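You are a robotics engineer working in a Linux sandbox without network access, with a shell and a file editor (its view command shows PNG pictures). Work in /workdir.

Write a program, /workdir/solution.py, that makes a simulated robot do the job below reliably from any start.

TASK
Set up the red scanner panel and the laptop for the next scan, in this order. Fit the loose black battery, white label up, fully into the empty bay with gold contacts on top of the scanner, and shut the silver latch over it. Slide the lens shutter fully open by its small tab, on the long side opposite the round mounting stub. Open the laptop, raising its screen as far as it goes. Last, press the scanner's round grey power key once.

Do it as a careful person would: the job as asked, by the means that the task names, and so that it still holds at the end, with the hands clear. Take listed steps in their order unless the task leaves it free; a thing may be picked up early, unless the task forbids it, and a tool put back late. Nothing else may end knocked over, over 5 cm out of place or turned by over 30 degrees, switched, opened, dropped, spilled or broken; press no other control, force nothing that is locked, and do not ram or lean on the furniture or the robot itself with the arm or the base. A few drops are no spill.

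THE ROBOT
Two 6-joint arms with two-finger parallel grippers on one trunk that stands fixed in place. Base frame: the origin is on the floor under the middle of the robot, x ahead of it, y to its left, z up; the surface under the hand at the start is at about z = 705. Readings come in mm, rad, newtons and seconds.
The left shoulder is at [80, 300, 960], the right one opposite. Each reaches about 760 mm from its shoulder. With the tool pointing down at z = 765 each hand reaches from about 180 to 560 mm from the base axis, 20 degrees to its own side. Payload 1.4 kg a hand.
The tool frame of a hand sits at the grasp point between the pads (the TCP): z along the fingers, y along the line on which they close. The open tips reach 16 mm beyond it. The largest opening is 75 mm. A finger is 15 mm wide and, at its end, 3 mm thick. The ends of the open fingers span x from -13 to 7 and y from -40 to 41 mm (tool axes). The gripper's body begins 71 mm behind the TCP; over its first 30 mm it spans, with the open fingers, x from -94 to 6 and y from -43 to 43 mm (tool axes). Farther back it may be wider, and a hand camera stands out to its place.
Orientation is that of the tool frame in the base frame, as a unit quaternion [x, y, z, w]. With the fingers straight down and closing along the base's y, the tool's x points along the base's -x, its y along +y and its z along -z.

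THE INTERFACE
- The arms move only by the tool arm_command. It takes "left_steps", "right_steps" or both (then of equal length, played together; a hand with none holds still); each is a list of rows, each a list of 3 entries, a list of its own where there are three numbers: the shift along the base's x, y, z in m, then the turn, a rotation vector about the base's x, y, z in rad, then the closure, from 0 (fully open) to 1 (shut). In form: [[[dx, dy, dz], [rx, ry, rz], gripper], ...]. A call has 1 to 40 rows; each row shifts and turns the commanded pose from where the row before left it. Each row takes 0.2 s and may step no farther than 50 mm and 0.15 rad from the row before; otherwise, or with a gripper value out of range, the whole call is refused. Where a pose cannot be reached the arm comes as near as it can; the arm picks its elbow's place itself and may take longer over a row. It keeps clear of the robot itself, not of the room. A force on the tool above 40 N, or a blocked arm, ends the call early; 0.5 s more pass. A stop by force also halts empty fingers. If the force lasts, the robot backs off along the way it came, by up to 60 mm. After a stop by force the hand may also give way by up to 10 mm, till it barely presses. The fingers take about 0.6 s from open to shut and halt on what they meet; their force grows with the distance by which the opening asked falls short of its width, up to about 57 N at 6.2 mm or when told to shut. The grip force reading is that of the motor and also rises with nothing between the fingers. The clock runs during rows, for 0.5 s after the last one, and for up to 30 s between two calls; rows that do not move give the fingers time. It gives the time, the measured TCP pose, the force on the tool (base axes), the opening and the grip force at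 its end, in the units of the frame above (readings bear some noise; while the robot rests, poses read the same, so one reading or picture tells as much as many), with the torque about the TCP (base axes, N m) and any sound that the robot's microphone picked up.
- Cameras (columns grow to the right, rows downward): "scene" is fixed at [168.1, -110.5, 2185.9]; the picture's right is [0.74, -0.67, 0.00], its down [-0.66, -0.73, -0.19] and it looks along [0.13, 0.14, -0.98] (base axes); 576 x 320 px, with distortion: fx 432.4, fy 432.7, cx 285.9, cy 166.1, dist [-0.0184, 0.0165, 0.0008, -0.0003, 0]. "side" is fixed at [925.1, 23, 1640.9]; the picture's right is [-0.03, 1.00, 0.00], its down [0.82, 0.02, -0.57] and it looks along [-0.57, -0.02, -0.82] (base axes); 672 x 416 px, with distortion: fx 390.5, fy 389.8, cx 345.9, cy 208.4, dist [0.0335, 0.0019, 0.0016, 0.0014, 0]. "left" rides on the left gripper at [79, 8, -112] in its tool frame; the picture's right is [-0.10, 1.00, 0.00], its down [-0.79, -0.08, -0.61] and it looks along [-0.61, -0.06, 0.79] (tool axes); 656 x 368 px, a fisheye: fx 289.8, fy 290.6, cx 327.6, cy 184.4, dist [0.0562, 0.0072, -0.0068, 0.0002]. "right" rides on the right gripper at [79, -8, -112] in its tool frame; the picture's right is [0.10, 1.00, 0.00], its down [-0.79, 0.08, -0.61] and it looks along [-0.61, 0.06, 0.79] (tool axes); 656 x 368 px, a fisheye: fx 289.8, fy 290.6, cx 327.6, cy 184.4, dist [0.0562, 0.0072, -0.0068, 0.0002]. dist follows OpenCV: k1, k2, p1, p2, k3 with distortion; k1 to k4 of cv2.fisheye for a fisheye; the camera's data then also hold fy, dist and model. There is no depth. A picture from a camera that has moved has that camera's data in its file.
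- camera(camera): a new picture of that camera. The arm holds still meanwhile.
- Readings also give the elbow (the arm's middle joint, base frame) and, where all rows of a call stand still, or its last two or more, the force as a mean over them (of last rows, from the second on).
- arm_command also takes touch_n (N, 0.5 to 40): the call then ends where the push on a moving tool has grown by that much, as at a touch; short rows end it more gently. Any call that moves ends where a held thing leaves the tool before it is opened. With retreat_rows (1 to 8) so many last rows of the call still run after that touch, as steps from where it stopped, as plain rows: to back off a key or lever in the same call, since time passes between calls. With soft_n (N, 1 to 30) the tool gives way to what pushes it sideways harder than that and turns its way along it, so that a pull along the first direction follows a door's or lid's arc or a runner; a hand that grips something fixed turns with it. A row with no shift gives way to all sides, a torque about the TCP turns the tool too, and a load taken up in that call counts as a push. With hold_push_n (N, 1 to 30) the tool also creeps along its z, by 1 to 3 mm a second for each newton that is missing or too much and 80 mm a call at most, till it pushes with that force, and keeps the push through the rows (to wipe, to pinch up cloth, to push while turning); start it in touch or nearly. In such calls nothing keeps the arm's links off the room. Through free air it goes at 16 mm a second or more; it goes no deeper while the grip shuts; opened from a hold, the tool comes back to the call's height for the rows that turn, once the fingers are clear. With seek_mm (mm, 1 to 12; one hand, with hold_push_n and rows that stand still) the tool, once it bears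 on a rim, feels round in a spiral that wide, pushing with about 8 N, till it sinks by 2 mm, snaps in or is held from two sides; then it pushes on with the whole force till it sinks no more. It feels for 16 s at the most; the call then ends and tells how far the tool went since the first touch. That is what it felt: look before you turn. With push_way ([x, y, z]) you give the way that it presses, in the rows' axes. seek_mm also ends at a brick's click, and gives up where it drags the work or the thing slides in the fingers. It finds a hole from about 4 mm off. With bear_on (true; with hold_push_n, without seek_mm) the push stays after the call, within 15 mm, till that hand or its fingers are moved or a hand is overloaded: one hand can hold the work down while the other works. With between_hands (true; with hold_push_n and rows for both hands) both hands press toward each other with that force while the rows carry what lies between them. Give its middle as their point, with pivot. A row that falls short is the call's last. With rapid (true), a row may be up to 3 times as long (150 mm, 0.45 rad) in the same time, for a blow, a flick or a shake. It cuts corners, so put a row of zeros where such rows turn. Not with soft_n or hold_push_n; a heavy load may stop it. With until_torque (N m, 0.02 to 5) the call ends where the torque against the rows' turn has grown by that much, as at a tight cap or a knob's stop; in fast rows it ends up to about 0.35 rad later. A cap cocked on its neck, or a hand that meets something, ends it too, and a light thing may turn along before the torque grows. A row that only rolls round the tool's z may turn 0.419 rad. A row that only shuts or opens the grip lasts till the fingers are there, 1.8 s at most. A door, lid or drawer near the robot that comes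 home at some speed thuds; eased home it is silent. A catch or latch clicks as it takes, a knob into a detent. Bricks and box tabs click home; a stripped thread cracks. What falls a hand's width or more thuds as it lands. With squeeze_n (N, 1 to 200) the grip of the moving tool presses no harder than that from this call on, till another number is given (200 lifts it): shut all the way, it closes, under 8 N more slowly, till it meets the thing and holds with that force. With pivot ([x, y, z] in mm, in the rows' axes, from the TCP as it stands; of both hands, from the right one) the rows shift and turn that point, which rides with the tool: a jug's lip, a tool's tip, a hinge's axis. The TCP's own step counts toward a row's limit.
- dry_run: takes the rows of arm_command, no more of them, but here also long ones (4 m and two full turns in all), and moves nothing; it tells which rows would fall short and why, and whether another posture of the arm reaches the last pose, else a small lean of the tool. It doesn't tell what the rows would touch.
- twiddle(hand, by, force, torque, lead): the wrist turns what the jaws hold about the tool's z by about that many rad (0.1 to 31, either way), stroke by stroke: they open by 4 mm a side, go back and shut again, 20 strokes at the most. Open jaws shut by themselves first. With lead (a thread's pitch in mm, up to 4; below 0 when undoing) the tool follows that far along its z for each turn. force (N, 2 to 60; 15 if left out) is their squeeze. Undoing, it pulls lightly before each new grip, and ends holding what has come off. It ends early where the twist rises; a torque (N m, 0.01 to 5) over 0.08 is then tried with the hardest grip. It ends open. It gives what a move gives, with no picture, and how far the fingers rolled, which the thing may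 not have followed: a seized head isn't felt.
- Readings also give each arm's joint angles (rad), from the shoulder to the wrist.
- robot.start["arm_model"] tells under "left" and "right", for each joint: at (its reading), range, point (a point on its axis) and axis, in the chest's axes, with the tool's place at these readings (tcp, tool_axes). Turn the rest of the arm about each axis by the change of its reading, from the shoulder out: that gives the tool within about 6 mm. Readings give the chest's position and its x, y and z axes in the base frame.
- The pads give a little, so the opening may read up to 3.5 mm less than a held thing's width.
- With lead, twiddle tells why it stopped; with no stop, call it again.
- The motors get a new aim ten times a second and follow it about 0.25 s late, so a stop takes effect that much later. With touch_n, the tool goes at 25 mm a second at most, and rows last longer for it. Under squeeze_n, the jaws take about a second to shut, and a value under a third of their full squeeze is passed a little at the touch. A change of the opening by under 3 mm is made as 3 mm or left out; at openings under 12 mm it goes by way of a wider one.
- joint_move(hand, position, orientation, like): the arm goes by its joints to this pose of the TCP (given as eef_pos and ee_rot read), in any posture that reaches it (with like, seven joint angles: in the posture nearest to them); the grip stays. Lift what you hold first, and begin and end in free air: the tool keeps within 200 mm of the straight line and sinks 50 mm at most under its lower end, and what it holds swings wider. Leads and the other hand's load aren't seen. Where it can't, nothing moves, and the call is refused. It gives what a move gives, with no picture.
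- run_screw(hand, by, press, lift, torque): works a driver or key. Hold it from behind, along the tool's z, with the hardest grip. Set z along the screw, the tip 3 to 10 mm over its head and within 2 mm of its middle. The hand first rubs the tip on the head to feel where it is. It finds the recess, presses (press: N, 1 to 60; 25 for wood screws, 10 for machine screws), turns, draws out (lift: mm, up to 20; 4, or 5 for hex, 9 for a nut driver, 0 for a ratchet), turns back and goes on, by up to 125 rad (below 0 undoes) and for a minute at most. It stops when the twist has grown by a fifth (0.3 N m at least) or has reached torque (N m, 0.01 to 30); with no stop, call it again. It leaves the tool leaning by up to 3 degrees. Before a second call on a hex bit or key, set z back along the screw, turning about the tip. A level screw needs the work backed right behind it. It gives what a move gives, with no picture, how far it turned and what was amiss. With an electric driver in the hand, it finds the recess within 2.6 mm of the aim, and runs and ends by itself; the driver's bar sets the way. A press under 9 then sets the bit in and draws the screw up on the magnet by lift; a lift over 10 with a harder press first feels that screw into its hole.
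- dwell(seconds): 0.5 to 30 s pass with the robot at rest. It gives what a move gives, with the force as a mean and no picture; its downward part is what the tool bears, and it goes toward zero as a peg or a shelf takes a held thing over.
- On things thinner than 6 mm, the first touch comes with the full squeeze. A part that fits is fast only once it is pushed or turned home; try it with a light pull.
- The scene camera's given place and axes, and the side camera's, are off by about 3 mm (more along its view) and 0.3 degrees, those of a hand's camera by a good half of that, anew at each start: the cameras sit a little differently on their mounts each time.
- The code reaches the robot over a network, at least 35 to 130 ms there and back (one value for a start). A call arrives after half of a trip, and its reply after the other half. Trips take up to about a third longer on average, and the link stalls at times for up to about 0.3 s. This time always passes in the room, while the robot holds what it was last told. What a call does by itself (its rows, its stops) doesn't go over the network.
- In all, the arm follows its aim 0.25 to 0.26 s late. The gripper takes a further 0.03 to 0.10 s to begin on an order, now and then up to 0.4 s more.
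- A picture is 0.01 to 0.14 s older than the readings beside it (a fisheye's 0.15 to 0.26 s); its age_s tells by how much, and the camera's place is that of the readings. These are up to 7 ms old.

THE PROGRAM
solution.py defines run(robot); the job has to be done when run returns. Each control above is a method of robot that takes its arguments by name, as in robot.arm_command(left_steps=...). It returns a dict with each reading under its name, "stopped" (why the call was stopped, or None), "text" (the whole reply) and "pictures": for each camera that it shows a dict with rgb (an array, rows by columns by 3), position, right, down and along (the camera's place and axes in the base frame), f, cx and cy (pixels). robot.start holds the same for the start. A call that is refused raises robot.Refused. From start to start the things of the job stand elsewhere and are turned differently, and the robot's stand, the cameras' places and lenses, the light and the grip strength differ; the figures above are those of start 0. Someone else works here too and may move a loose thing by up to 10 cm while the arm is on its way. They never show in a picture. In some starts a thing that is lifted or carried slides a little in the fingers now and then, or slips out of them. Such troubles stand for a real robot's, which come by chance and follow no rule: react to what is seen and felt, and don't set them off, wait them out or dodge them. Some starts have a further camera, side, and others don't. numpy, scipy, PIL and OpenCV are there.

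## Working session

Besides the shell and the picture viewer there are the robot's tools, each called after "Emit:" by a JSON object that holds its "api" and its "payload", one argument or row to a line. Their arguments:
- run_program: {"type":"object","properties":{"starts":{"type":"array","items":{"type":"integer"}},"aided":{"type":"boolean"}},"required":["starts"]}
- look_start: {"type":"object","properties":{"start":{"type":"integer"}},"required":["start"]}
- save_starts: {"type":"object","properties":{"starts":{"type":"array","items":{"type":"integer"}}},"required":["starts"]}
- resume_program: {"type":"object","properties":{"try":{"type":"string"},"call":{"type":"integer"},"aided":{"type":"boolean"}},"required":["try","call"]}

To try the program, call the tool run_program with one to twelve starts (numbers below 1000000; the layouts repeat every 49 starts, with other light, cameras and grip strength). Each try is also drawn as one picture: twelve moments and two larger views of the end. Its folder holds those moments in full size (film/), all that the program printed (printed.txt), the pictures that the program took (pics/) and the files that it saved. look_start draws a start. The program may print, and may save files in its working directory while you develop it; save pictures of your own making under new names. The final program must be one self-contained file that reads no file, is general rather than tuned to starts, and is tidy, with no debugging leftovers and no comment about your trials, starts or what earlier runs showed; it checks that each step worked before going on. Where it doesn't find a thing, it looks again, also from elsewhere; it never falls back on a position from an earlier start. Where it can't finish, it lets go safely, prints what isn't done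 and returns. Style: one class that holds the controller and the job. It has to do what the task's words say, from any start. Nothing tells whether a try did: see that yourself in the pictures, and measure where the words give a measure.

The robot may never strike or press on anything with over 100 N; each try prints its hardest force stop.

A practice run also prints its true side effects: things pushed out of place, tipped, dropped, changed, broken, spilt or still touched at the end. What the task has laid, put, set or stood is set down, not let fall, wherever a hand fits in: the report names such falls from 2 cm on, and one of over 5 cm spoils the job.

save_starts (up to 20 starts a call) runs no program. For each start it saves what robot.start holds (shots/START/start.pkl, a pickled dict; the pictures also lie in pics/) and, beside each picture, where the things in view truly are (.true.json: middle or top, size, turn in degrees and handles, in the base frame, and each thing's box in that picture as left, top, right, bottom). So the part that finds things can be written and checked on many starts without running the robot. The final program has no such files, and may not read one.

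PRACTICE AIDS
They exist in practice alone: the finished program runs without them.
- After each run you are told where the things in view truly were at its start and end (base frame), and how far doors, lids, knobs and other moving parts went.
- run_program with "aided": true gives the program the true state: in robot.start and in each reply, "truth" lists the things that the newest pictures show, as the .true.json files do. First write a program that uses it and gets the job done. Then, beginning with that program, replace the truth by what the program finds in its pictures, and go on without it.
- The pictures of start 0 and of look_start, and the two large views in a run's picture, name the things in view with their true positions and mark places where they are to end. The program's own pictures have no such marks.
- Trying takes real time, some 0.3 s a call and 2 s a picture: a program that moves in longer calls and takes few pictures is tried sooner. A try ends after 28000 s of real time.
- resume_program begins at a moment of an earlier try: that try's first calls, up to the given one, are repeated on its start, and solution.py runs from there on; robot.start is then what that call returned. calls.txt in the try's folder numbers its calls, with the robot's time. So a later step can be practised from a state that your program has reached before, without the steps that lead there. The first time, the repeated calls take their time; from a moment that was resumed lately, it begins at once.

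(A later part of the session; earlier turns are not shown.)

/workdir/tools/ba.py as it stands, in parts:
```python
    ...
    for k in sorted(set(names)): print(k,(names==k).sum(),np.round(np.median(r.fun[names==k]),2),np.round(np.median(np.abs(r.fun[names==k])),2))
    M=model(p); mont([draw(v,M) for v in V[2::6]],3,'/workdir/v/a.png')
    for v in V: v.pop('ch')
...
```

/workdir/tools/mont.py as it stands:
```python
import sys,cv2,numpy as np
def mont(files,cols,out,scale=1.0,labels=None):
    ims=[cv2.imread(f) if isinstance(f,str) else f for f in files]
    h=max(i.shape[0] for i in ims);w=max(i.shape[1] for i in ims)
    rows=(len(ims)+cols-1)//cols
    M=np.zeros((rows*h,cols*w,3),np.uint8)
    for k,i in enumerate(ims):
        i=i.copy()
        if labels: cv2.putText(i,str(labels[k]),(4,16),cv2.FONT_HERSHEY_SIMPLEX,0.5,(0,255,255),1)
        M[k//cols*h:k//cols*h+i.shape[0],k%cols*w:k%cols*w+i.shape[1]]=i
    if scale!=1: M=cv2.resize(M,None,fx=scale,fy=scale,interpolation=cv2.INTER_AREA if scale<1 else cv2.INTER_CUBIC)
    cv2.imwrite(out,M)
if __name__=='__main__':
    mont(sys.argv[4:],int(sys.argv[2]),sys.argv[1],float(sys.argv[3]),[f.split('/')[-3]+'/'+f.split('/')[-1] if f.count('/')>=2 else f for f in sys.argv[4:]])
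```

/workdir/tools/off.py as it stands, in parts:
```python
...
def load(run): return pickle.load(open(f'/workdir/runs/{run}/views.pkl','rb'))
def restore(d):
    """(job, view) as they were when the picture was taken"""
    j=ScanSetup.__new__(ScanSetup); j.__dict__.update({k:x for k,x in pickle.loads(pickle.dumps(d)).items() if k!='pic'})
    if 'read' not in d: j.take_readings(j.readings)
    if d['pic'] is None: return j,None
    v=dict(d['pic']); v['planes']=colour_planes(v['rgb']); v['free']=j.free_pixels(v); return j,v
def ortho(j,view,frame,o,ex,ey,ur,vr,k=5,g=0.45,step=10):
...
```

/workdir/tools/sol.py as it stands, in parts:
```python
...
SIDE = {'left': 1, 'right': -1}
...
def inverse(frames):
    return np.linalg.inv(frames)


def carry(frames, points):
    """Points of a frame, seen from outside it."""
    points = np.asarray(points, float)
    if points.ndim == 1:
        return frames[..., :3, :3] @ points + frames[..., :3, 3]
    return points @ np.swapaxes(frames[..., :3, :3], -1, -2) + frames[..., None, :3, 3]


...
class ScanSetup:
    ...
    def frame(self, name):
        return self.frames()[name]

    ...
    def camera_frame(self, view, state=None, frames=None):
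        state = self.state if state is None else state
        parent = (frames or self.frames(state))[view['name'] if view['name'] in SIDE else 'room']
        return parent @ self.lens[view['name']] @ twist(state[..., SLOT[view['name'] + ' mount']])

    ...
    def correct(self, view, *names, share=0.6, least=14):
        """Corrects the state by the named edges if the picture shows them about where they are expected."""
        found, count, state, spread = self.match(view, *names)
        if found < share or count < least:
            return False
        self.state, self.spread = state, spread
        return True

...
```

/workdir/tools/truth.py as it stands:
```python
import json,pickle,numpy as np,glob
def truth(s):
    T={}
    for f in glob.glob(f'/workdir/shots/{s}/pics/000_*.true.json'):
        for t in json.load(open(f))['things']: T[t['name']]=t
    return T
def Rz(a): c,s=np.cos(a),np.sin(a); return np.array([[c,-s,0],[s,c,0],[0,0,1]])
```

```bash
cd /workdir; cat src/20_vision.py src/30_filter.py
```

```text
# ------------------------------------------------------------------------ how they look

RED, GREEN, LIGHT, DARK, GOLD, PALE = range(6)
UP, EAST, NORTH = np.eye(3)[[2, 0, 1]]
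EDGE = np.dtype([('point', float, 3), ('along', float, 3), ('out', float, 3), ('face', float, 3),
                 ('colour', int), ('from', int), ('frame', 'U8')])


def line(frame, start, end, out, colour, count, face=UP, seen_from=0):
    """Points on an edge of a coloured face; seen_from limits them to a view from outside (1) or inside (-1)."""
    start, end = np.array(start, float), np.array(end, float)
    return [(start + (k + 0.5) / count * (end - start), unit(end - start), out, face, colour, seen_from, frame)
            for k in range(count)]


def ring(frame, centre, radius, colour, count):
    """Points on the rim of a coloured disc."""
    outs = turn('z', np.arange(count) * 2 * np.pi / count)[:, :3, 0]
    return [(centre + radius * out, np.cross(UP, out), out, UP, colour, 0, frame) for out in outs]


def patch(frame, xs, ys, z, colour, counts, face=UP):
    """Points on the rim of a coloured rectangle."""
    points = []
    for k, sign in enumerate((-1, 1)):
        inset = 0.06 * (xs[1] - xs[0]), 0.06 * (ys[1] - ys[0])
        points += line(frame, (xs[0] + inset[0], ys[k], z), (xs[1] - inset[0], ys[k], z),
                       sign * NORTH, colour, counts[0], face)
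        points += line(frame, (xs[k], ys[0] + inset[1], z), (xs[k], ys[1] - inset[1], z),
                       sign * EAST, colour, counts[1], face)
    return points


def outline(frame, low, high, colour, spacing):
    """Points on all edges of a box, each to be seen only where it bounds the box's silhouette."""
    points, corners, axes = [], np.array([low, high], float), np.eye(3)
    for face, out, a, b in zip(*grid(range(3), range(3), (0, 1), (0, 1))):
        if face != out:
            along = 3 - face - out
            ends = corners.copy()
            ends[:, face], ends[:, out] = corners[a, face], corners[b, out]
            ends[:, along] += 0.05 * (high[along] - low[along]) * np.array([1, -1])
            points += line(frame, *ends, (2 * b - 1) * axes[out], colour,
                           int((high[along] - low[along]) / spacing), (2 * a - 1) * axes[face], -1)
    return points


def scanner_edges():
    points = line('scanner', (-22.1, -150, 69.8), (-22.1, 45, 69.8), -EAST, RED, 20)
    points += line('scanner', (-21.8, 66, 75.8), (-21.8, 147, 75.8), -EAST, RED, 12, seen_from=1)
    points += line('scanner', (-21.8, 66, 70.0), (-21.8, 147, 70.0), -EAST, RED, 12, seen_from=-1)
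    points += line('scanner', (117.5, -150, 71.2), (117.5, 150, 71.2), EAST, RED, 28, seen_from=-1)
    points += line('scanner', (-68, -150, 69), (-68, -35, 69), -EAST, DARK, 8, seen_from=-1)
    points += line('scanner', (-68, 66, 75.5), (-68, 147, 75.5), -EAST, DARK, 8, seen_from=-1)
    for side in (-1, 1):
        points += line('scanner', (-12, 160 * side, 71.2), (110, 160 * side, 71.2), side * NORTH, RED, 14,
                       seen_from=-1)
        for x in (-11.4, 108.5):
            points += ring('scanner', np.array([x, 147.7 * side, 71.5]), 2.3, PALE, 4)
    points += ring('scanner', POWER_KEY, 8.9, LIGHT, 10) + ring('scanner', POWER_KEY + 40 * NORTH, 8.9, GREEN, 10)
    for k in range(-2, 3):
        x = -45.6 + 5.2 * k
        for side in (-1, 1):
            y = 137.5 + 5.2 * side
            points += line('scanner', (x - 1, y, 70.3), (x + 1, y, 70.3), side * NORTH, GOLD, 1)
    for side in (-1, 1):
        x = -45.6 + 11.8 * side
        points += line('scanner', (x, 133, 70.3), (x, 142, 70.3), side * EAST, GOLD, 3)
    return points


EDGES = {name: np.array(points, EDGE) for name, points in {
    'scanner': scanner_edges(),
    'battery': patch('battery', (-12.3, 12.3), (-33, 33), 30, LIGHT, (6, 12)),
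    'laptop': [edge for edge in outline('laptop', (-204, -284, 2), (204, 6, 34), DARK, 14) if edge[0][1] < -30],
    'screen': patch('lid', (-192, 192), (-250, -33), -3.5, LIGHT, (20, 12), -UP),
    'latch': patch('latch', (-6, 54), (-5.5, 5.5), 103, LIGHT, (24, 0)),
    'shutter': patch('shutter', (124, 140), (7.5, 14.5), 52, LIGHT, (10, 0)),
}.items()}


def spots(xs, ys, z, value, frame=np.eye(4)):
    """Marks (x, y, z, value) that tell where a thing has much (1) or little (0) of a colour."""
    points = carry(frame, np.column_stack(grid(xs, ys, [z])))
    return np.column_stack([points, np.full(len(points), value)])


def laptop_marks(angle):
    lid, across = HINGE @ turn('x', -angle * (angle < 60 * DEG)), np.linspace(-188, 188, 8)
    marks = np.vstack([spots(across, np.linspace(-255, -20, 6), 8, 0, lid), spots(across, [-268], 35, 0),
                       spots([-226, 226], np.linspace(-255, -20, 6), 8, 1, lid),
                       spots(across, [28], 35, 1), spots(across, [-318, -345], 20, 1),
                       spots([-226, 226], [-275, -300], 35, 1)])
    marks[:, 2] = np.round(marks[:, 2] / 25) * 25
    return {LIGHT: marks}


SCANNER_MARKS = {
    RED: np.vstack([spots([-12, 28, 68, 107], np.linspace(-150, 150, 8), 70, 1),
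                    spots([-34, 132], np.linspace(-150, 150, 8), 70, 0),
                    spots([-12, 28, 68, 107], [-178, 178], 70, 0)]),
    LIGHT: np.vstack([spots([-32, -58], [-145, -105, -65, 75, 95, 115], 70, 0),
                      spots([-100, 160], [-145, -105, -65, 75, 110, 145], 70, 1)])}
BATTERY_MARKS = {
    LIGHT: np.vstack([spots([-8, 0, 8], np.linspace(-28, 28, 7), 30, 1),
                      spots([-16.5, 16.5], np.linspace(-30, 30, 7), 30, 0),
                      spots([-14, -7, 0, 7, 14], [-38.5, 38.5], 30, 0)])}


def project(view, points):
    """The pixels of points given in the camera's frame."""
    x, y, z = np.moveaxis(points, -1, 0)
    k = view['dist']
    if view['model'] == 'fisheye':
        radius = np.hypot(x, y) + 1e-9
        angle = np.arctan2(radius, z)
        square = np.minimum(angle ** 2, 2.5)
        scale = angle * (1 + square * (k[0] + square * (k[1] + square * (k[2] + square * k[3])))) / radius
        u, v = x * scale, y * scale
    else:
        a, b = x / np.maximum(z, 1), y / np.maximum(z, 1)
        square = np.minimum(a * a + b * b, 2)
        scale = 1 + square * (k[0] + square * (k[1] + square * k[4]))
        u = a * scale + 2 * k[2] * a * b + k[3] * (square + 2 * a * a)
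        v = b * scale + k[2] * (square + 2 * b * b) + 2 * k[3] * a * b
    return np.stack([view['f'] * u + view['cx'], view['fy'] * v + view['cy']], -1)


def sample(image, pixels):
    """An image's values at the pixels, 0 outside it."""
    flat = np.clip(pixels.reshape(-1, 2), -1e4, 1e4).astype(np.float32)
    padded = np.vstack([flat, np.zeros((1024 - len(flat) % 1024, 2), np.float32)]).reshape(-1, 1024, 2)
    return cv2.remap(image, padded, None, cv2.INTER_LINEAR).ravel()[:len(flat)].reshape(pixels.shape[:-1])


def colour_planes(rgb):
    """The planes RED to PALE of a picture, freed of its exposure and colour cast."""
    image = cv2.GaussianBlur(rgb.astype(np.float32), (0, 0), 0.7)
    light = image.mean(2)
    bright = image[light >= np.percentile(light, 60)]
    cast = np.median(bright / bright.mean(1, keepdims=True), 0)
    red, green, blue = np.moveaxis(image / np.clip(cast, 0.8, 1.2) / np.percentile(light, 90), -1, 0)
    light = (red + green + blue) / 3
    return [np.float32(plane) for plane in (red - green, green - red, light, -light, red - blue, green - red)]


def find_edges(view, colours, pixels, normals, reach):
    """How far along its normal the best fall of each colour lies, and its contrast (0 if there is none)."""
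    steps = np.arange(-np.ceil(reach.max()) - 1.5, np.ceil(reach.max()) + 1.6, 0.5)
    middle = pixels[:, None] + normals[:, None] * steps[:, None]
    lanes = middle[:, :, None] + (normals[:, ::-1] * [1, -1])[:, None, None] * np.array([-1, 0, 1])[:, None]
    profile = np.zeros(middle.shape[:2], np.float32)
    for colour in set(colours):
        profile[colours == colour] = sample(view['planes'][colour], lanes[colours == colour]).mean(2)
    light, free = sample(view['planes'][LIGHT], middle), sample(view['free'], middle) > 0.5
    fall, steps = profile[:, :-4] - profile[:, 4:], steps[2:-2]
    contrast = fall / (light[:, :-4] + light[:, 4:] + 0.2)
    peak = (fall[:, 1:-1] >= fall[:, :-2]) & (fall[:, 1:-1] > fall[:, 2:]) & free[:, 3:-3]
    nearness = 1 - 0.6 * (steps[1:-1] / reach[:, None]) ** 2
    worth = peak * np.sqrt(np.maximum(fall * contrast, 0))[:, 1:-1] * (fall[:, 1:-1] > 0) * nearness * (nearness > 0.39)
    rows, best = np.arange(len(pixels)), worth.argmax(1) + 1
    before, top, after = (fall[rows, best + k] for k in (-1, 0, 1))
    offset = steps[best] + 0.25 * (before - after) / np.minimum(before - 2 * top + after, -1e-6)
    found = worth.max(1) > 0
    return offset * found, contrast[rows, best] * found


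def box_crossed(origin, points, low, high):
    """Whether the straight way from origin to each point goes right through the box."""
    way = points - origin
    way = np.where(np.abs(way) < 1e-9, 1e-9, way)
    a, b = (np.add(low, 1.5) - origin) / way, (np.subtract(high, 1.5) - origin) / way
    enter, leave = np.minimum(a, b).max(-1), np.maximum(a, b).min(-1)
    return (enter < leave) & (enter > 0) & (leave < 1)


# What the filter holds, and how uncertain each value is at first.
UNKNOWNS = {'scanner': [0] * 6, 'laptop': [0] * 6, 'battery': [0] * 6, 'latch': [0], 'shutter': [0], 'lid': [0],
            'scene mount': [3, 3, 5] + [0.005] * 3, 'side mount': [3, 3, 5] + [0.005] * 3}
NUDGED = [1.5, 1.5, 1, 0.012, 0.012, 0.01]    # how far a push may have shifted or tipped the scanner
PLAY = np.array([0.003, 0.003, 0.004, 0.008, 0.008, 0.008])
for _hand in SIDE:
    UNKNOWNS.update({_hand: [0.035] * 6, _hand + ' play': list(PLAY), _hand + ' mount': [1.5] * 3 + [0.003] * 3})
_ENDS = np.cumsum([len(spread) for spread in UNKNOWNS.values()])
SLOT = {name: slice(end - len(UNKNOWNS[name]), end) for name, end in zip(UNKNOWNS, _ENDS)}


class ScanSetup:
    """The controller of both arms and the job that it does."""

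    def __init__(self, robot):
        self.robot = robot
        self.heard = ''
        self.take_readings(robot.start)
        self.fixed_cameras = [name for name in ('scene', 'side') if name in robot.start['pictures']]
        self.state = np.zeros(_ENDS[-1])
        self.spread = np.diag(np.concatenate(list(UNKNOWNS.values())) ** 2)
        self.state[SLOT['lid']] = 30 * DEG
        self.anchor = {}
        self.home = {}
        self.useless = []
        self.grasp_cost = GRASP_COST.copy()
        self.holder = 'room'
        self.battery_known = self.key_touched = False
        self.calibrated = set()
        self.lens = {}
        self.aim = {hand: self.read_joints(hand) for hand in SIDE}
        self.trail = {hand: np.zeros(6) for hand in SIDE}
        self.closure = {hand: 0.0 for hand in SIDE}
        self.last_seen = dict(self.aim)
        self.random = np.random.default_rng(0)

    # ------------------------------------------------------------------ what is known

    def read_joints(self, hand):
        return self.read[hand]

    def take_readings(self, readings):
        """Keeps a reply, and the joint angles that agree best with both its angles and its tool poses."""
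        self.readings, self.read = readings, {}
        for hand in SIDE:
            q = np.delete(np.array(readings[hand + '_joint angles'], float), 2)
            slopes, error = tip_slopes(hand, q), readings[hand + '_eef_pos'] - forward(hand, q)[:3, 3]
            self.read[hand] = q + slopes @ np.linalg.solve(slopes.T @ slopes + 300 ** 2 * np.eye(3), error)
        self.heard += str(readings.get('heard') or '')

    def arm_error(self, hand, state=None):
        state = self.state if state is None else state
        return state[..., SLOT[hand]] + state[..., SLOT[hand + ' play']]

    def joints(self, hand):
        """The joint angles as they truly are."""
        return self.read_joints(hand) + self.arm_error(hand)

    def tool(self, hand):
        return forward(hand, self.joints(hand))

    def width(self, hand):
        return self.readings[hand + '_width']

    def value(self, name):
        return self.state[SLOT[name]][0]

    def frames(self, state=None):
        """The frames of the hands and of all things found so far."""
        state = self.state if state is None else state
        frames = {hand: forward(hand, self.read_joints(hand) + self.arm_error(hand, state)) for hand in SIDE}
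        frames['room'] = np.eye(4)
        for name in ('scanner', 'laptop', 'battery'):
            if name in self.anchor:
                parent = frames[self.holder if name == 'battery' else 'room']
                frames[name] = parent @ self.anchor[name] @ twist(state[..., SLOT[name]])
        latch, shutter, lid = (state[..., SLOT[name].start] for name in ('latch', 'shutter', 'lid'))
        if 'scanner' in frames:
            frames['latch'] = frames['scanner'] @ LATCH_PIVOT @ turn('z', latch)
            frames['shutter'] = frames['scanner'] @ shift(y=shutter)
        if 'laptop' in frames:
            frames['lid'] = frames['laptop'] @ HINGE @ turn('x', -lid)
        return frames

    def frame(self, name):
        return self.frames()[name]

    def assume(self, name, value, spread):
        """Sets a part of the state anew, with the given uncertainty."""
        slot = SLOT[name]
        self.state[slot] = value
        self.spread[slot, :] = self.spread[:, slot] = 0
        self.spread[slot, slot] = np.diag(np.atleast_1d(spread) ** 2.0)

    def place(self, name, pose, spread, holder='room'):
        """Takes a thing to be at the pose; the battery may ride on a hand or on the scanner."""
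        if name == 'battery':
            self.holder = holder
        self.anchor[name] = inverse(self.frame(holder)) @ pose
        self.assume(name, 0, spread)

    @contextmanager
    def supposing(self, name, pose):
        """Takes a thing to be at the pose for the time of a plan."""
        anchor = self.anchor[name]
        self.anchor[name] = pose @ inverse(twist(self.state[SLOT[name]]))
        yield
        self.anchor[name] = anchor

    def riders(self, name):
        """The frames that move with a thing."""
        return RIDERS[name] + ('battery',) * (self.holder == name)

    def doubt(self, name, spread):
        """Makes a part of the state less certain."""
        self.spread[SLOT[name], SLOT[name]] += np.diag(np.atleast_1d(spread) ** 2.0)

    # ------------------------------------------------------------------------- seeing

    def look(self, camera):
        """Takes a picture and prepares it: its colour planes and where the robot does not hide it."""
        view = dict(self.robot.camera(camera=camera)['pictures'][camera], name=camera)
        given = at(view['position'])
        given[:3, :3] = Rotation.from_matrix(np.array([view['right'], view['down'], view['along']]).T).as_matrix()
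        if camera not in self.lens:
            self.lens[camera] = inverse(forward(camera, self.read_joints(camera))) @ given if camera in SIDE else given
        for hand in SIDE:
            slot, moved = SLOT[hand + ' play'], np.abs(self.read_joints(hand) - self.last_seen[hand]).sum()
            kept = np.exp(-moved / 0.8 - 0.02)
            self.state[slot] *= kept
            self.spread[slot, :] *= kept
            self.spread[:, slot] *= kept
            self.doubt(hand + ' play', PLAY * np.sqrt(1 - kept ** 2))
            self.last_seen[hand] = self.read_joints(hand)
        view['planes'] = colour_planes(view['rgb'])
        view['free'] = self.free_pixels(view)
        return view

    def camera_frame(self, view, state=None, frames=None):
        state = self.state if state is None else state
        parent = (frames or self.frames(state))[view['name'] if view['name'] in SIDE else 'room']
        return parent @ self.lens[view['name']] @ twist(state[..., SLOT[view['name'] + ' mount']])

    def free_pixels(self, view):
        """1 where the picture is not covered by the robot's arms or by the lens's dark corners."""
        hidden = np.zeros(view['rgb'].shape[:2], np.uint8)
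        to_camera = inverse(self.camera_frame(view))
        for hand in SIDE:
            frames = arm_frames(hand, self.joints(hand))
            if hand == view['name']:
                half = self.width(hand) / 2
                blocks = [[[x, side * (half + y), z] for z, back, thick in pair for x in (7, back) for y in (0, thick)]
                          for pair in zip(FINGER, FINGER[1:]) for side in (1, -1)]
                blocks += [np.column_stack(grid((7, -60), (y, y + 8), (-63, -110))) for y in range(-48, 48, 8)]
                for block in blocks:
                    corners = project(view, carry(to_camera @ frames[-1], block))
                    cv2.fillConvexPoly(hidden, cv2.convexHull(np.int32(np.round(corners))), 1)
            else:
                balls = np.vstack([finger_balls(self.width(hand)), HAND_BALLS])
                balls[:, :3] = carry(frames[-1], balls[:, :3])
                balls = np.vstack([balls, np.column_stack([link_centres(frames), LINK_RADII])])
                centres = carry(to_camera, balls[:, :3])
                for pixel, centre, radius in zip(project(view, centres), centres, balls[:, 3] + 10):
                    if centre[2] > radius:
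                        cv2.circle(hidden, np.int32(np.round(pixel)).tolist(),
                                   int(view['f'] * radius / norm(centre)), 1, -1)
        rows, columns = np.indices(hidden.shape)
        if view['model'] == 'fisheye':
            hidden[np.hypot(columns - view['cx'], rows - view['cy']) > 1.125 * view['f']] = 1
        hidden[[0, -1]] = hidden[:, [0, -1]] = 1
        size = 11 if view['name'] in SIDE else 5
        return np.float32(1 - cv2.dilate(hidden, np.ones((size, size), np.uint8)))

    def in_sight(self, eye, points, frames, ignore=()):
        """Whether no known thing stands between the eye and each point."""
        clear = np.ones(np.broadcast(eye, points).shape[:-1], bool)
        for part, name, low, high in PARTS:
            if name in frames and name not in ignore:
                inside = inverse(frames[name])
                clear &= ~box_crossed(carry(inside, eye), carry(inside, points), low, high)
        return clear

    def edge_pixels(self, view, edges, state, offset=0):
        frames = self.frames(state)
        to_camera = inverse(self.camera_frame(view, state, frames))
        points, local = edges['point'] + offset, np.zeros(state.shape[:-1] + (len(edges), 3))
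        for name in set(edges['frame']):
            mine = edges['frame'] == name
            local[..., mine, :] = carry(to_camera @ frames[name], points[mine])
        return project(view, local)

    def visible_edges(self, view, edges, state):
        """Those of the edges that the picture should show, their pixels, normals and pixels per mm."""
        frames = self.frames(state)
        eye = self.camera_frame(view, state, frames)[:3, 3]
        points, towards = np.zeros((2, len(edges), 3))
        for name in set(edges['frame']):
            mine = edges['frame'] == name
            points[mine] = carry(frames[name], edges['point'][mine])
            towards[mine] = carry(inverse(frames[name]), eye) - edges['point'][mine]
        pixels = self.edge_pixels(view, edges, state)
        along = unit(self.edge_pixels(view, edges, state, 0.3 * edges['along']) - pixels)
        normals = along[:, ::-1] * [1, -1]
        bounding = edges['from'] < 0
        outside = self.edge_pixels(view, edges, state, 0.3 * (edges['out'] + edges['face'] * bounding[:, None]))
        outward = ((outside - pixels) * normals).sum(1)
        seen = (((unit(towards) * edges['face']).sum(1) > 0.06 * ~bounding) & (sample(view['free'], pixels) > 0.9)
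                & ((towards * edges['out']).sum(1) * edges['from'] >= 0) & self.in_sight(eye, points, frames))
        return edges[seen], pixels[seen], (normals * np.sign(outward)[:, None])[seen], view['f'] / norm(towards[seen])

    def match(self, view, *names):
        """Fits the state to the named edges in a picture: (share of them found, their number, state, spread)."""
        model = np.concatenate([EDGES[name] for name in names])
        values, axes = np.linalg.eigh(self.spread)
        root = (axes * np.sqrt(np.maximum(values, 0)))[:, values > 1e-14]
        step, size = np.zeros(root.shape[1]), root.shape[1]
        for widest in (40, 24, 12, 6, 3.5, 2.5, 2.5):
            state = self.state + root @ step
            edges, pixels, normals, scale = self.visible_edges(view, model, state)
            if len(edges) < 8:
                return 0.0, 0, self.state, self.spread
            moved = self.edge_pixels(view, edges, state + 1e-3 * root.T)
            slope = ((moved - pixels) * normals).sum(2).T / 1e-3
            reach = np.minimum(widest, 3 * norm(slope) + 2.5)
            offset, contrast = find_edges(view, edges['colour'], pixels, normals, reach)
            found, wanted, miss = contrast > 0.035, offset + slope @ step, offset
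            for _ in range(6):
                weight = found / (0.8 + 0.6 * scale) ** 2 / (1 + (miss / np.maximum(reach / 4, 0.8)) ** 2)
                stiffness = np.eye(size) + slope.T @ (slope * weight[:, None])
                step = np.linalg.solve(stiffness, slope.T @ (weight * wanted))
                miss = wanted - slope @ step
        good = found & (np.abs(miss) < 1.2 + 0.3 * scale)
        share = good.mean() if step @ step < 60 else 0.0
        return share, int(good.sum()), self.state + root @ step, root @ np.linalg.solve(stiffness, root.T)

    def correct(self, view, *names, share=0.6, least=14):
        """Corrects the state by the named edges if the picture shows them about where they are expected."""
        found, count, state, spread = self.match(view, *names)
        if found < share or count < least:
            return False
        self.state, self.spread = state, spread
        return True

    def scan(self, view, name, values, spread, *edges):
        """Tries the values for a moving part and keeps the one whose edges fit best; False if none fits."""
        before, fits = (self.state.copy(), self.spread.copy()), []
        for value in values:
            self.assume(name, value, spread)
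            fits.append(self.match(view, *edges))
            self.state, self.spread = before[0].copy(), before[1].copy()
        share, count, state, spread = max(fits, key=lambda fit: fit[0] * fit[1])
        if share < 0.75 or count < 30:
            return False
        self.state, self.spread = state, spread
        return True

    def measure(self, view, name, values):
        """Sets a metal part, which may look light or dark, to the value at which its edges stand out most."""
        scores = []
        for value in values:
            self.assume(name, value, values[1] - values[0])
            _, pixels, normals, _ = self.visible_edges(view, EDGES[name], self.state)
            sides = pixels + normals * np.array([-1.3, 1.3])[:, None, None]
            light, red = (sample(view['planes'][colour], sides) for colour in (LIGHT, RED))
            contrast = np.hypot(np.diff(light, axis=0), np.diff(red, axis=0)) / (light.sum(0) + 0.2)
            scores.append(np.minimum(contrast, 0.25).sum() / (len(pixels) + 5))
        self.assume(name, values[np.argmax(scores)], values[1] - values[0])
        return self.value(name)

    def search(self, view, marks, centre, radius, step, yaws, floor, count):
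        """The poses within radius of centre at which a thing's marks agree best with the picture, with their scores."""
        pad = int(max(norm(m[:, :2]).max() for m in marks.values()) / step) + 2
        size = 2 * int(radius / step) + 1
        axis = (np.arange(size + 2 * pad) - size // 2 - pad) * step
        xs, ys = np.meshgrid(centre[0] + axis, centre[1] + axis, indexing='ij')
        camera = self.camera_frame(view)
        score = np.zeros((len(yaws), size, size), np.float32)
        for colour, points in marks.items():
            layers, blur = {}, 0.35 * step * view['f'] / norm(camera[:3, 3] - [*centre, floor])
            plane = cv2.GaussianBlur(view['planes'][colour], (0, 0), blur)
            for z in set(points[:, 2]):
                world = np.stack([xs, ys, np.full_like(xs, floor + z)], -1).reshape(-1, 3)
                pixels = project(view, carry(inverse(camera), world))
                free = (sample(view['free'], pixels) > 0.9) & self.in_sight(camera[:3, 3], world, {'room': np.eye(4)})
                seen = sample(plane, pixels) * free
                layers[z] = np.float32(np.stack([free, seen, seen ** 2]).reshape((3,) + xs.shape))
            for k, yaw in enumerate(yaws):
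                sums = np.zeros((2, 3, size, size), np.float32)
                cells = np.int32(np.round(carry(turn('z', yaw), points[:, :3])[:, :2] / step)) + pad
                for (i, j), (z, much) in zip(cells, points[:, 2:]):
                    sums[int(much)] += layers[z][:, i:i + size, j:j + size]
                total = sums.sum(0)
                number = total[0] + 1e-3
                means = sums[:, 1] / (sums[:, 0] + 1e-3)
                variance = np.maximum(total[2] / number - (total[1] / number) ** 2, 0)
                agreement = (means[1] - means[0]) * np.sqrt(sums[0, 0] * sums[1, 0] / (variance + 0.04 ** 2)) / number
                score[k] += agreement * np.minimum(number / (0.7 * len(points)), 1) / len(marks)
        best = []
        for _ in range(count):
            k, i, j = np.unravel_index(score.argmax(), score.shape)
            best.append((float(score[k, i, j]), shift(xs[i + pad, 0], ys[0, j + pad], floor) @ turn('z', yaws[k])))
            near = 6
            score[np.abs(wrap(yaws - yaws[k])) < 35 * DEG, max(i - near, 0):i + near, max(j - near, 0):j + near] = -1
        return best
```

```bash
cd /workdir; cat > /tmp/a.py <<'E'
from off import *
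rows=[]
for run,ks in (('039_start183',(41,42,45,46,49,50)),('039_start164',(46,47,48,51,52,55))):
    V=load(run); ims=[]
    for k in ks:
        j,v=restore(V[k])
        im=cv2.resize((255*(v['rgb'][...,::-1]/255.)**0.6).astype(np.uint8),(480,270))
        cv2.putText(im,'%s %d %s t%.0f'%(run[-3:],k,v['name'],j.readings['t']),(5,20),0,0.6,(0,255,0),2); ims.append(im)
    rows+= [np.hstack(ims[:3]),np.hstack(ims[3:])]
cv2.imwrite('/workdir/v/a.png',np.vstack(rows))
E
tools/py < /tmp/a.py
```

```text
(no output)
```

View /workdir/v/a.png

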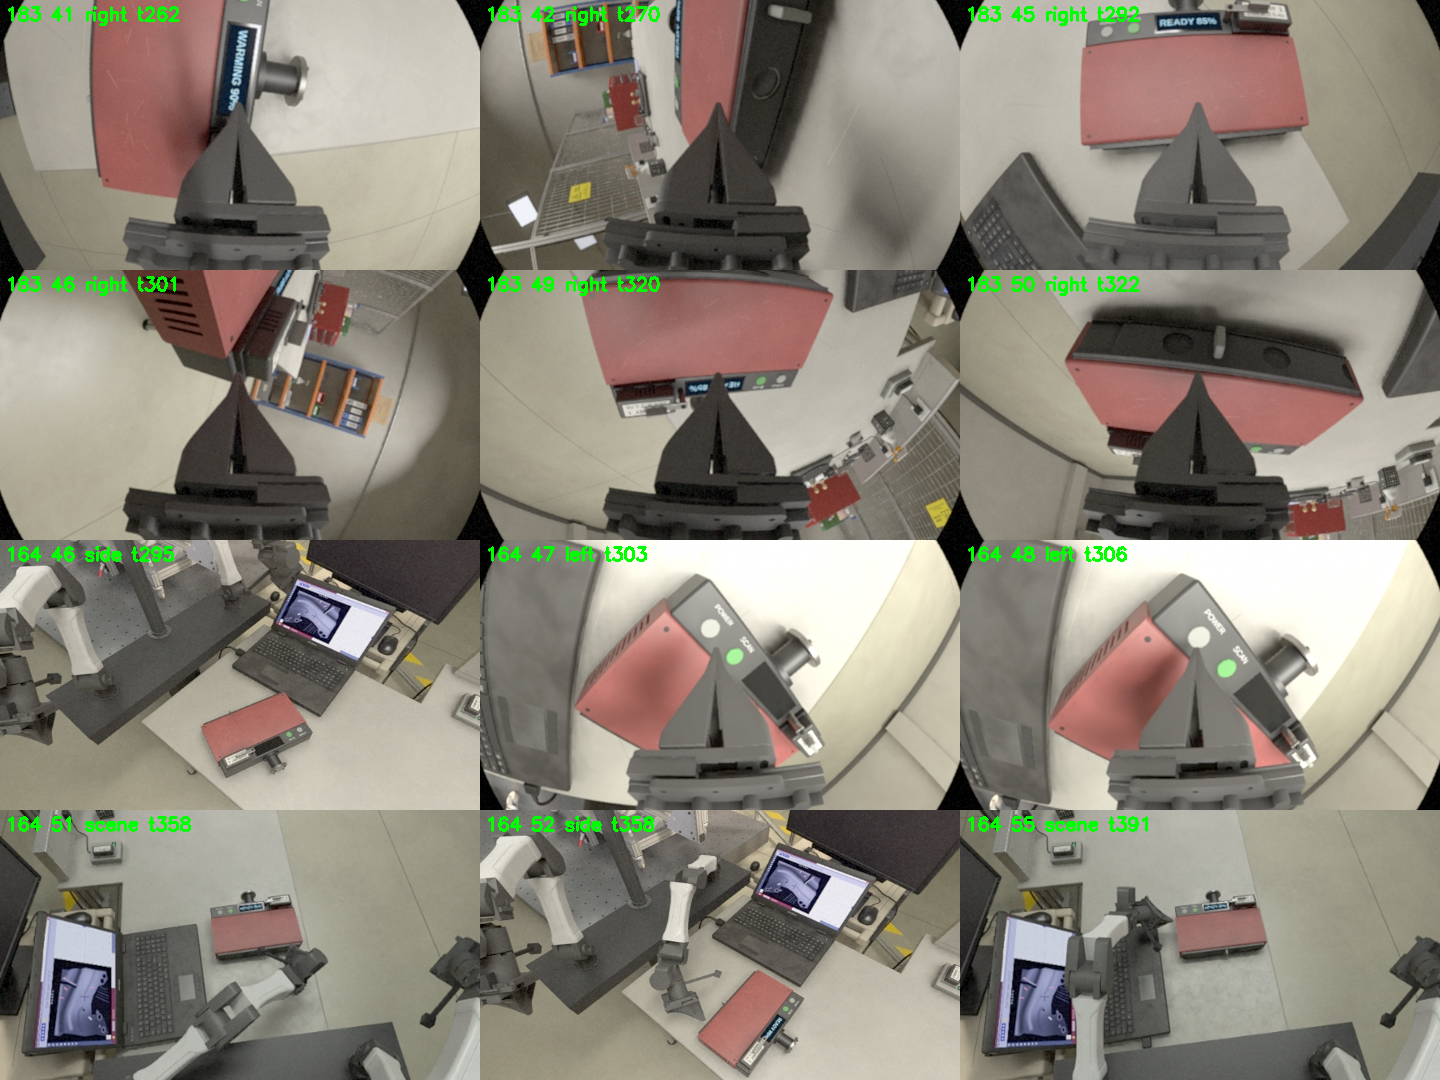

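```bash
cd /workdir; cat > /tmp/a.py <<'E'
from off import *
ims=[]
for run,ks in (('039_start183',(50,57)),('039_start164',(57,)),('039_start194',None)):
    V=load(run)
    if ks is None: ks=[len(V)-4]
    for k in ks:
        j,v=restore(V[k]); print(run,k,v['name'],j.readings['t'],carry(inverse(j.frame('scanner')),j.camera_frame(v)[:3,3]).round())
        if v['name'] in SIDE:
            j.correct(v,'scanner')
            ims.append(ortho(j,v,j.frame('scanner'),(123,0,0),(0,1,0),(0,0,1),(-175,175),(-5,80),k=4,g=0.4))
cv2.imwrite('/workdir/v/a.png',np.vstack(ims))
E
tools/py < /tmp/a.py
```

```text
039_start183 50 right 322.3 [265.  33. 192.]
039_start183 57 right 383.1 [273.  42. 193.]
039_start164 57 left 393.7 [ 109. -102.  333.]
039_start194 74 right 648.1 [270.  21. 197.]
```

View /workdir/v/a.png

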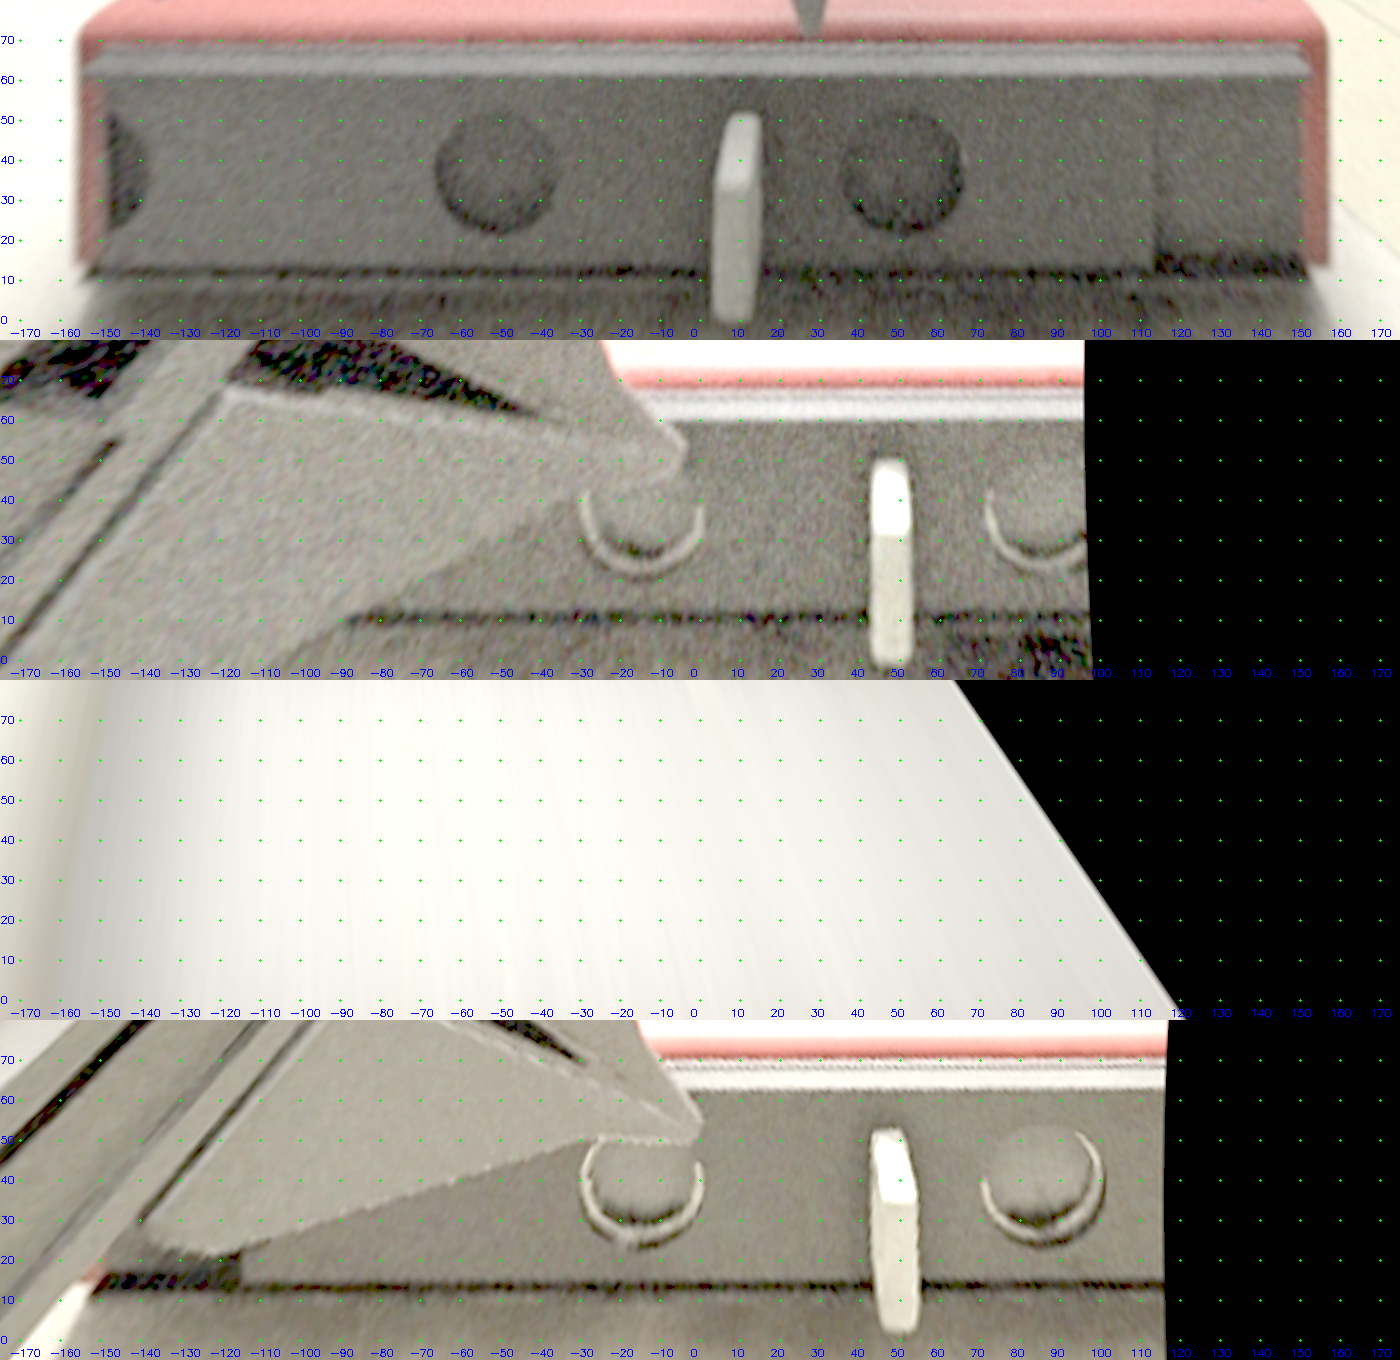

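```bash
cd /workdir; tools/pr 039_start174 200 | sed -n '/DONE shut the latch/,/DONE open the shutter/p' | cut -c1-150; tools/pr 039_start164 200 | sed -n '/DONE press/,/^dragged/p' | cut -c1-150;
```

```text
DONE shut the latch t183
  see 26 right ('scanner',) 0.95 35 True
  see 27 right ('scanner',) 0.79 27 True
push 3/3 of 43 0.0 N soft 3.6 w 0.0 r t195 err [-1.1  0.3 -1.5] [0.3 0.3 0.1] F [4.8, -0.9, -1.0] w 0.0 38.9
push 5/9 of 43 0.0 N soft 3.6 w -0.1 r t196 err [-1.6  0.4 -1.7] [ 0.1  0.8 -0.2] F [-4.3, -1.7, 1.4] w 0.0 38.5
push 11/9 of 43 1.1 N soft 3.6 w -0.3 r t197 err [ 1.4 -0.7  3. ] [ 0.2 -0.2  0.2] F [0.5, -1.5, 0.7] w 0.0 38.7
push 22/23 of 43 0.6 N soft 3.6 w -0.0 r t198 err [-0.1 -0.3 -1. ] [ 0.1  0.1 -0.1] F [-1.7, -0.8, 1.2] w 0.0 38.8
push 29/33 of 43 0.8 N soft 3.6 w -0.1 r t200 err [-0.3  0.4 -0.6] [-0.3  0.5 -0.4] F [-8.0, -1.3, 2.3] w 0.0 38.8
push 36/33 of 43 2.0 N soft 3.6 w -0.2 r t201 err [-0.3 -0.1 -1. ] [ 0.3 -0.3  0.1] F [1.2, -1.1, 0.7] w 0.0 38.5
push 38/39 of 43 1.1 N soft 3.6 w -0.2 r t202 err [-0.4 -0.3 -1.1] [ 0.   0.1 -0.1] F [-9.3, -1.9, 3.0] w 0.0 38.2
push 38/41 of 43 1.4 N soft 3.6 w -0.3 r t203 err [-0.4 -0.  -1.2] [ 0.   0.7 -0.2] F [-13.6, -2.8, 3.9] w 0.0 38.7
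push 39/41 of 43 3.7 N soft 3.6 w -0.4 r t204 err [-0.2  0.  -0.1] [ 0.1  0.7 -0.3] F [11.9, -4.9, -3.9] w 0.0 38.5
push 40/42 of 43 5.8 N soft 3.6 w -0.4 r t205 err [-0.8 -0.1  0. ] [ 0.2  0.7 -0.3] F [-2.2, -6.0, -0.1] w 0.0 38.3
  see 28 right ('scanner',) 0.83 63 True
shutter 28.5 t213
  see 29 right ('scanner',) 0.94 32 True
  see 30 right ('scanner',) 0.86 24 True
push 2/3 of 14 0.0 N soft 3.6 w 0.0 r t228 err [-0.8  0.3 -3.4] [-0.2  0.6 -0.3] F [2.1, -0.6, -1.0] w 0.0 38.9
push 4/5 of 14 0.3 N soft 3.6 w -0.3 r t229 err [-0.1  0.5 -1.5] [ 0.   0.7 -0.2] F [-4.7, -0.7, 2.6] w 0.0 38.3
push 6/7 of 14 0.6 N soft 3.6 w -0.4 r t230 err [-0.6  0.4 -2.5] [ 0.1  0.7 -0.2] F [1.9, -0.6, -0.1] w 0.0 39.0
push 10/9 of 14 0.8 N soft 3.6 w -0.7 r t231 err [-0.3 -0.4  0.3] [0.2 0.3 0. ] F [-8.8, -0.9, 2.1] w 0.0 38.3
push 10/13 of 14 0.6 N soft 3.6 w -0.6 r t232 err [ 0.1 -0.1 -0.6] [ 0.3  0.9 -0.5] F [-1.4, -2.6, 0.7] w 0.0 38.6
push 11/13 of 14 2.9 N soft 3.6 w -0.7 r t233 err [0.  0.1 0.6] [ 0.5  1.  -0.4] F [5.5, -4.3, -1.7] w 0.0 38.8
push 12/14 of 14 5.0 N soft 3.6 w -0.6 r t234 err [-0.2 -0.2  0.7] [ 0.6  1.  -0.3] F [6.2, -6.9, -1.2] w 0.0 38.8
push 12/14 of 14 6.0 N soft 3.6 w -0.5 r t235 err [-0.3  0.3  1. ] [ 0.6  0.9 -0.2] F [3.7, -7.1, -0.7] w 0.0 38.4
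  see 31 right ('scanner',) 0.82 61 True
shutter 35.0 t243
DONE open the shutter t243
DONE press the power key t316
drag scanner left hold [ 137.    77.1   55.3   62.1 -133.1  -62.1] load [-11.    2.7   0. ] to [-83.9  -5.    0.    0.    0.   34.9] t316
  see 50 left ('scanner',) 0.96 23 True
push 11/3 of 158 9.1 N soft 4.8 w 0.0 l t327 err [-4.  -2.9 10.6] [-2.2 -1.1 -2.9] F [-8.7, 5.1, -2.9] w 0.0 37.9
push 16/25 of 158 7.4 N soft 5.3 w 0.8 l t328 err [-11.3  -9.9  -8.8] [ 0.7  2.5 -0.1] F [-8.6, 7.7, 3.4] w 0.0 38.4
push 21/26 of 158 9.1 N soft 5.2 w 0.1 l t330 err [-10.7  -8.8  -4.8] [ 0.3  2.1 -1.1] F [-11.1, 6.4, -1.8] w 0.0 38.6
push 31/31 of 158 10.0 N soft 5.0 w -0.3 l t332 err [-11.9 -11.1   1.6] [-1.3  1.5 -2.6] F [-11.4, 7.3, 1.9] w 0.0 37.3
push 42/45 of 158 10.0 N soft 5.0 w -0.2 l t333 err [-13.7 -13.6  -1. ] [-0.9  2.2 -2.3] F [-12.4, 6.8, 2.4] w 0.0 38.1
push 67/56 of 158 10.6 N soft 4.4 w -0.2 l t334 err [ -9.7 -11.   17.3] [-3.4 -1.5 -3.9] F [-9.5, 4.2, 1.5] w 0.0 37.5
push 89/81 of 158 8.1 N soft 4.4 w 0.9 l t336 err [ -8.2 -10.6  19. ] [-3.4 -1.4 -3.1] F [-9.9, 7.0, 5.6] w 0.0 37.8
push 101/103 of 158 6.3 N soft 4.6 w 2.1 l t338 err [-17.7 -27.5  18.8] [-3.1  0.1 -3.3] F [-12.7, 5.3, 6.7] w 0.0 38.3
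push 110/115 of 158 6.8 N soft 4.8 w 3.3 l t339 err [-18.9 -31.   18.7] [-3.4  1.1 -3.5] F [-13.3, 5.7, 9.9] w 0.0 37.7
push 117/124 of 158 7.8 N soft 4.9 w 4.5 l t340 err [-19.  -34.1  18.5] [-3.5  1.  -3.4] F [-16.5, 5.7, 10.3] w 0.0 37.6
  !! left 341.5 stopped in row 3 (left hand): the force on the tool passed its limit at 40 N (the readings are from after the stop); the commanded pos
push 120/131 of 158 9.2 N soft 5.1 w 5.0 l t342 err [-19.  -34.3   5.2] [-2.9  2.9 -3.2] F [0.0, 0.7, -0.1] w 0.0 0.1
push 113/123 of 158 7.4 N soft 4.9 w 5.0 l t344 err [ -7.  -12.2 -11.9] [ 0.9  1.6 -0.2] F [-8.4, -3.0, 2.6] w 0.0 0.0
push 114/116 of 158 10.9 N soft 4.8 w 4.2 l t345 err [ -6.9 -11.4 -10.3] [-0.7  0.5 -1.8] F [-6.0, -8.1, -5.2] w 0.0 0.0
push 115/117 of 158 12.9 N soft 4.8 w 3.5 l t347 err [ -6.7 -10.9  -9.3] [-0.8  0.5 -1.9] F [-10.4, -4.4, -5.5] w 0.0 0.1
push 120/118 of 158 14.8 N soft 4.8 w 2.9 l t348 err [-2.9 -5.5 -7.4] [-1.1  0.5 -2.5] F [-10.8, -0.7, -4.5] w 0.0 0.2
push 137/130 of 158 14.4 N soft 4.9 w 2.5 l t351 err [-2.  -3.3 -2.4] [-1.7 -0.3 -2.9] F [-12.2, 1.8, -0.6] w 0.0 0.1
push 154/148 of 158 12.9 N soft 4.9 w 2.3 l t353 err [-1.  -2.2  3.5] [-1.1 -1.  -1.8] F [-9.0, -0.9, -0.5] w 0.0 0.1
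push 158/157 of 158 11.7 N soft 5.0 w 2.6 l t354 err [-0.9 -3.  -1.4] [-0.4 -0.2 -0.9] F [-14.9, 8.1, 4.2] w 0.0 0.2
  see 52 scene ('scanner',) 0.83 86 True
  see 52 side ('scanner',) 0.92 99 True
  see 53 left ('scanner',) 0.91 95 True
dragged [-79.5 -17.9  -0.2  -0.1  -0.1  25.1]; from home [ 15.  -35.7  -0.1  -0.7  -0.2   3.8] t361
```

```bash
cd /workdir; cat tools/allplans; ls tools; cat tools/ed.py
```

```text
#!/bin/bash
cd /workdir; tools/build.sh; cd tools; A=(${@:-$(seq 0 48)}); a=(); b=(); for i in ${!A[@]}; do if ((i%2)); then a+=(${A[i]}); else b+=(${A[i]}); fi; done
export OMP_NUM_THREADS=1 OPENBLAS_NUM_THREADS=1
(timeout 560 python3 plans.py ${a[@]} > /tmp/p0 2>&1 &  timeout 560 python3 plans.py ${b[@]} > /tmp/p1 2>&1; wait); sort -n /tmp/p0 /tmp/p1 | sed 's/\.\([] ]\)/\1/g; s/  */ /g'
allplans
ba.py
build.sh
cal.py
crop.py
dbg.py
ed.py
explib.py
feas.py
kin.py
lg
local.py
mk.sh
mont.py
off.py
ortho.py
plans.py
pr
py
sol.py
tab.py
truth.py
vis.py
zoom.py
def sub(f,a,b,cnt=1):
    f='/workdir/src/'+f; s=open(f).read(); assert a in s,(f,a); open(f,'w').write(s.replace(a,b) if cnt==0 else s.replace(a,b,cnt))
def between(f,a,b,new):
    f='/workdir/src/'+f; s=open(f).read(); i=s.index(a); k=s.index(b,i) if b else len(s); open(f,'w').write(s[:i]+new+s[k:])
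```

```bash
cd /workdir; cat tools/plans.py
```

```text
"""offline: which plans exist per layout, and which drags would be chosen (drags are taken to go as planned)"""
from off import *
def rel(a,b):
    D=inverse(a)@b; return np.round([*D[:2,3],heading(D)/DEG])
def job(s):
    j=shot(s); F=true_frames(s); j.log=''
    for n in F: j.place(n,F[n],[1]*6)
    for h in SIDE: j.read[h]=PARK.copy()
    def drag(name,hand,point,hover,pose,opening,path,load):
        home=j.home.setdefault(name,j.frame(name)); C=FOOTING[name][0]
        j.place(name,j.frame(name)@path[-1],[1]*6)
        j.log+=' %s%s@%d>%s=%.1f'%(hand[0],np.round(point[:2]),round(np.arctan2(load[1],load[0])/DEG),rel(home@C,j.frame(name)@C),displacement(name,home,j.frame(name)))
    j.drag=drag
    return j
def step(j,tag,f,*a):
    t=time.time(); j.log=''
    try:
        if f(*a) is False and len(a)==1: j.log+=' STUCK'
    except RuntimeError: j.log+=' NONE'
    return ' | %s%s%s'%(tag,j.log,'(%.0fs)'%(time.time()-t) if time.time()-t>4 else '') if j.log else ''
def carried(j,p):
    if not p: return ' NOCARRY'
    hand,g,goal=p
    j.place('battery',j.frame('scanner')@BAY if goal is None else goal,[1]*6,'scanner' if goal is None or goal[2,3]>745 else 'room')
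    return ' %s%.0f%s'%(hand[0],np.arcsin(-GRASPS[g][2,0])/DEG,'' if goal is None else '>stop')
if __name__=='__main__':
  for s in map(int,sys.argv[1:]):
    j=job(s); o='%2d'%s; B=j.bring_within_reach; plans=j.plan_key,j.plan_shutter,j.plan_carry
    need=[bool(p()) for p in plans]
    if not need[2]:
        o+=' far%s'%np.int32(need)+carried(j,j.plan_stow())
        o+=step(j,'bay',B,'scanner',*plans)
    for _ in range(4):
        p=j.plan_carry(); o+=carried(j,p)
        if not p or p[2] is None: break
    j.place('battery',j.frame('scanner')@BAY,[1]*6,'scanner')
    o+=step(j,'latch',B,'scanner',j.plan_latch); j.assume('latch',np.pi/2,0.1)
    o+=step(j,'tab',B,'scanner',j.plan_key,j.plan_shutter); j.assume('shutter',34,0.1)
    o+=step(j,'lid',B,'laptop',j.lid_within_reach); j.assume('lid',LID_STOP,0.1)
    o+=step(j,'back',j.put_back,'laptop')
    o+=step(j,'key',B,'scanner',j.plan_key,j.plan_far_key)
    o+=step(j,'back',j.put_back,'scanner')
    print(o,flush=True)
```

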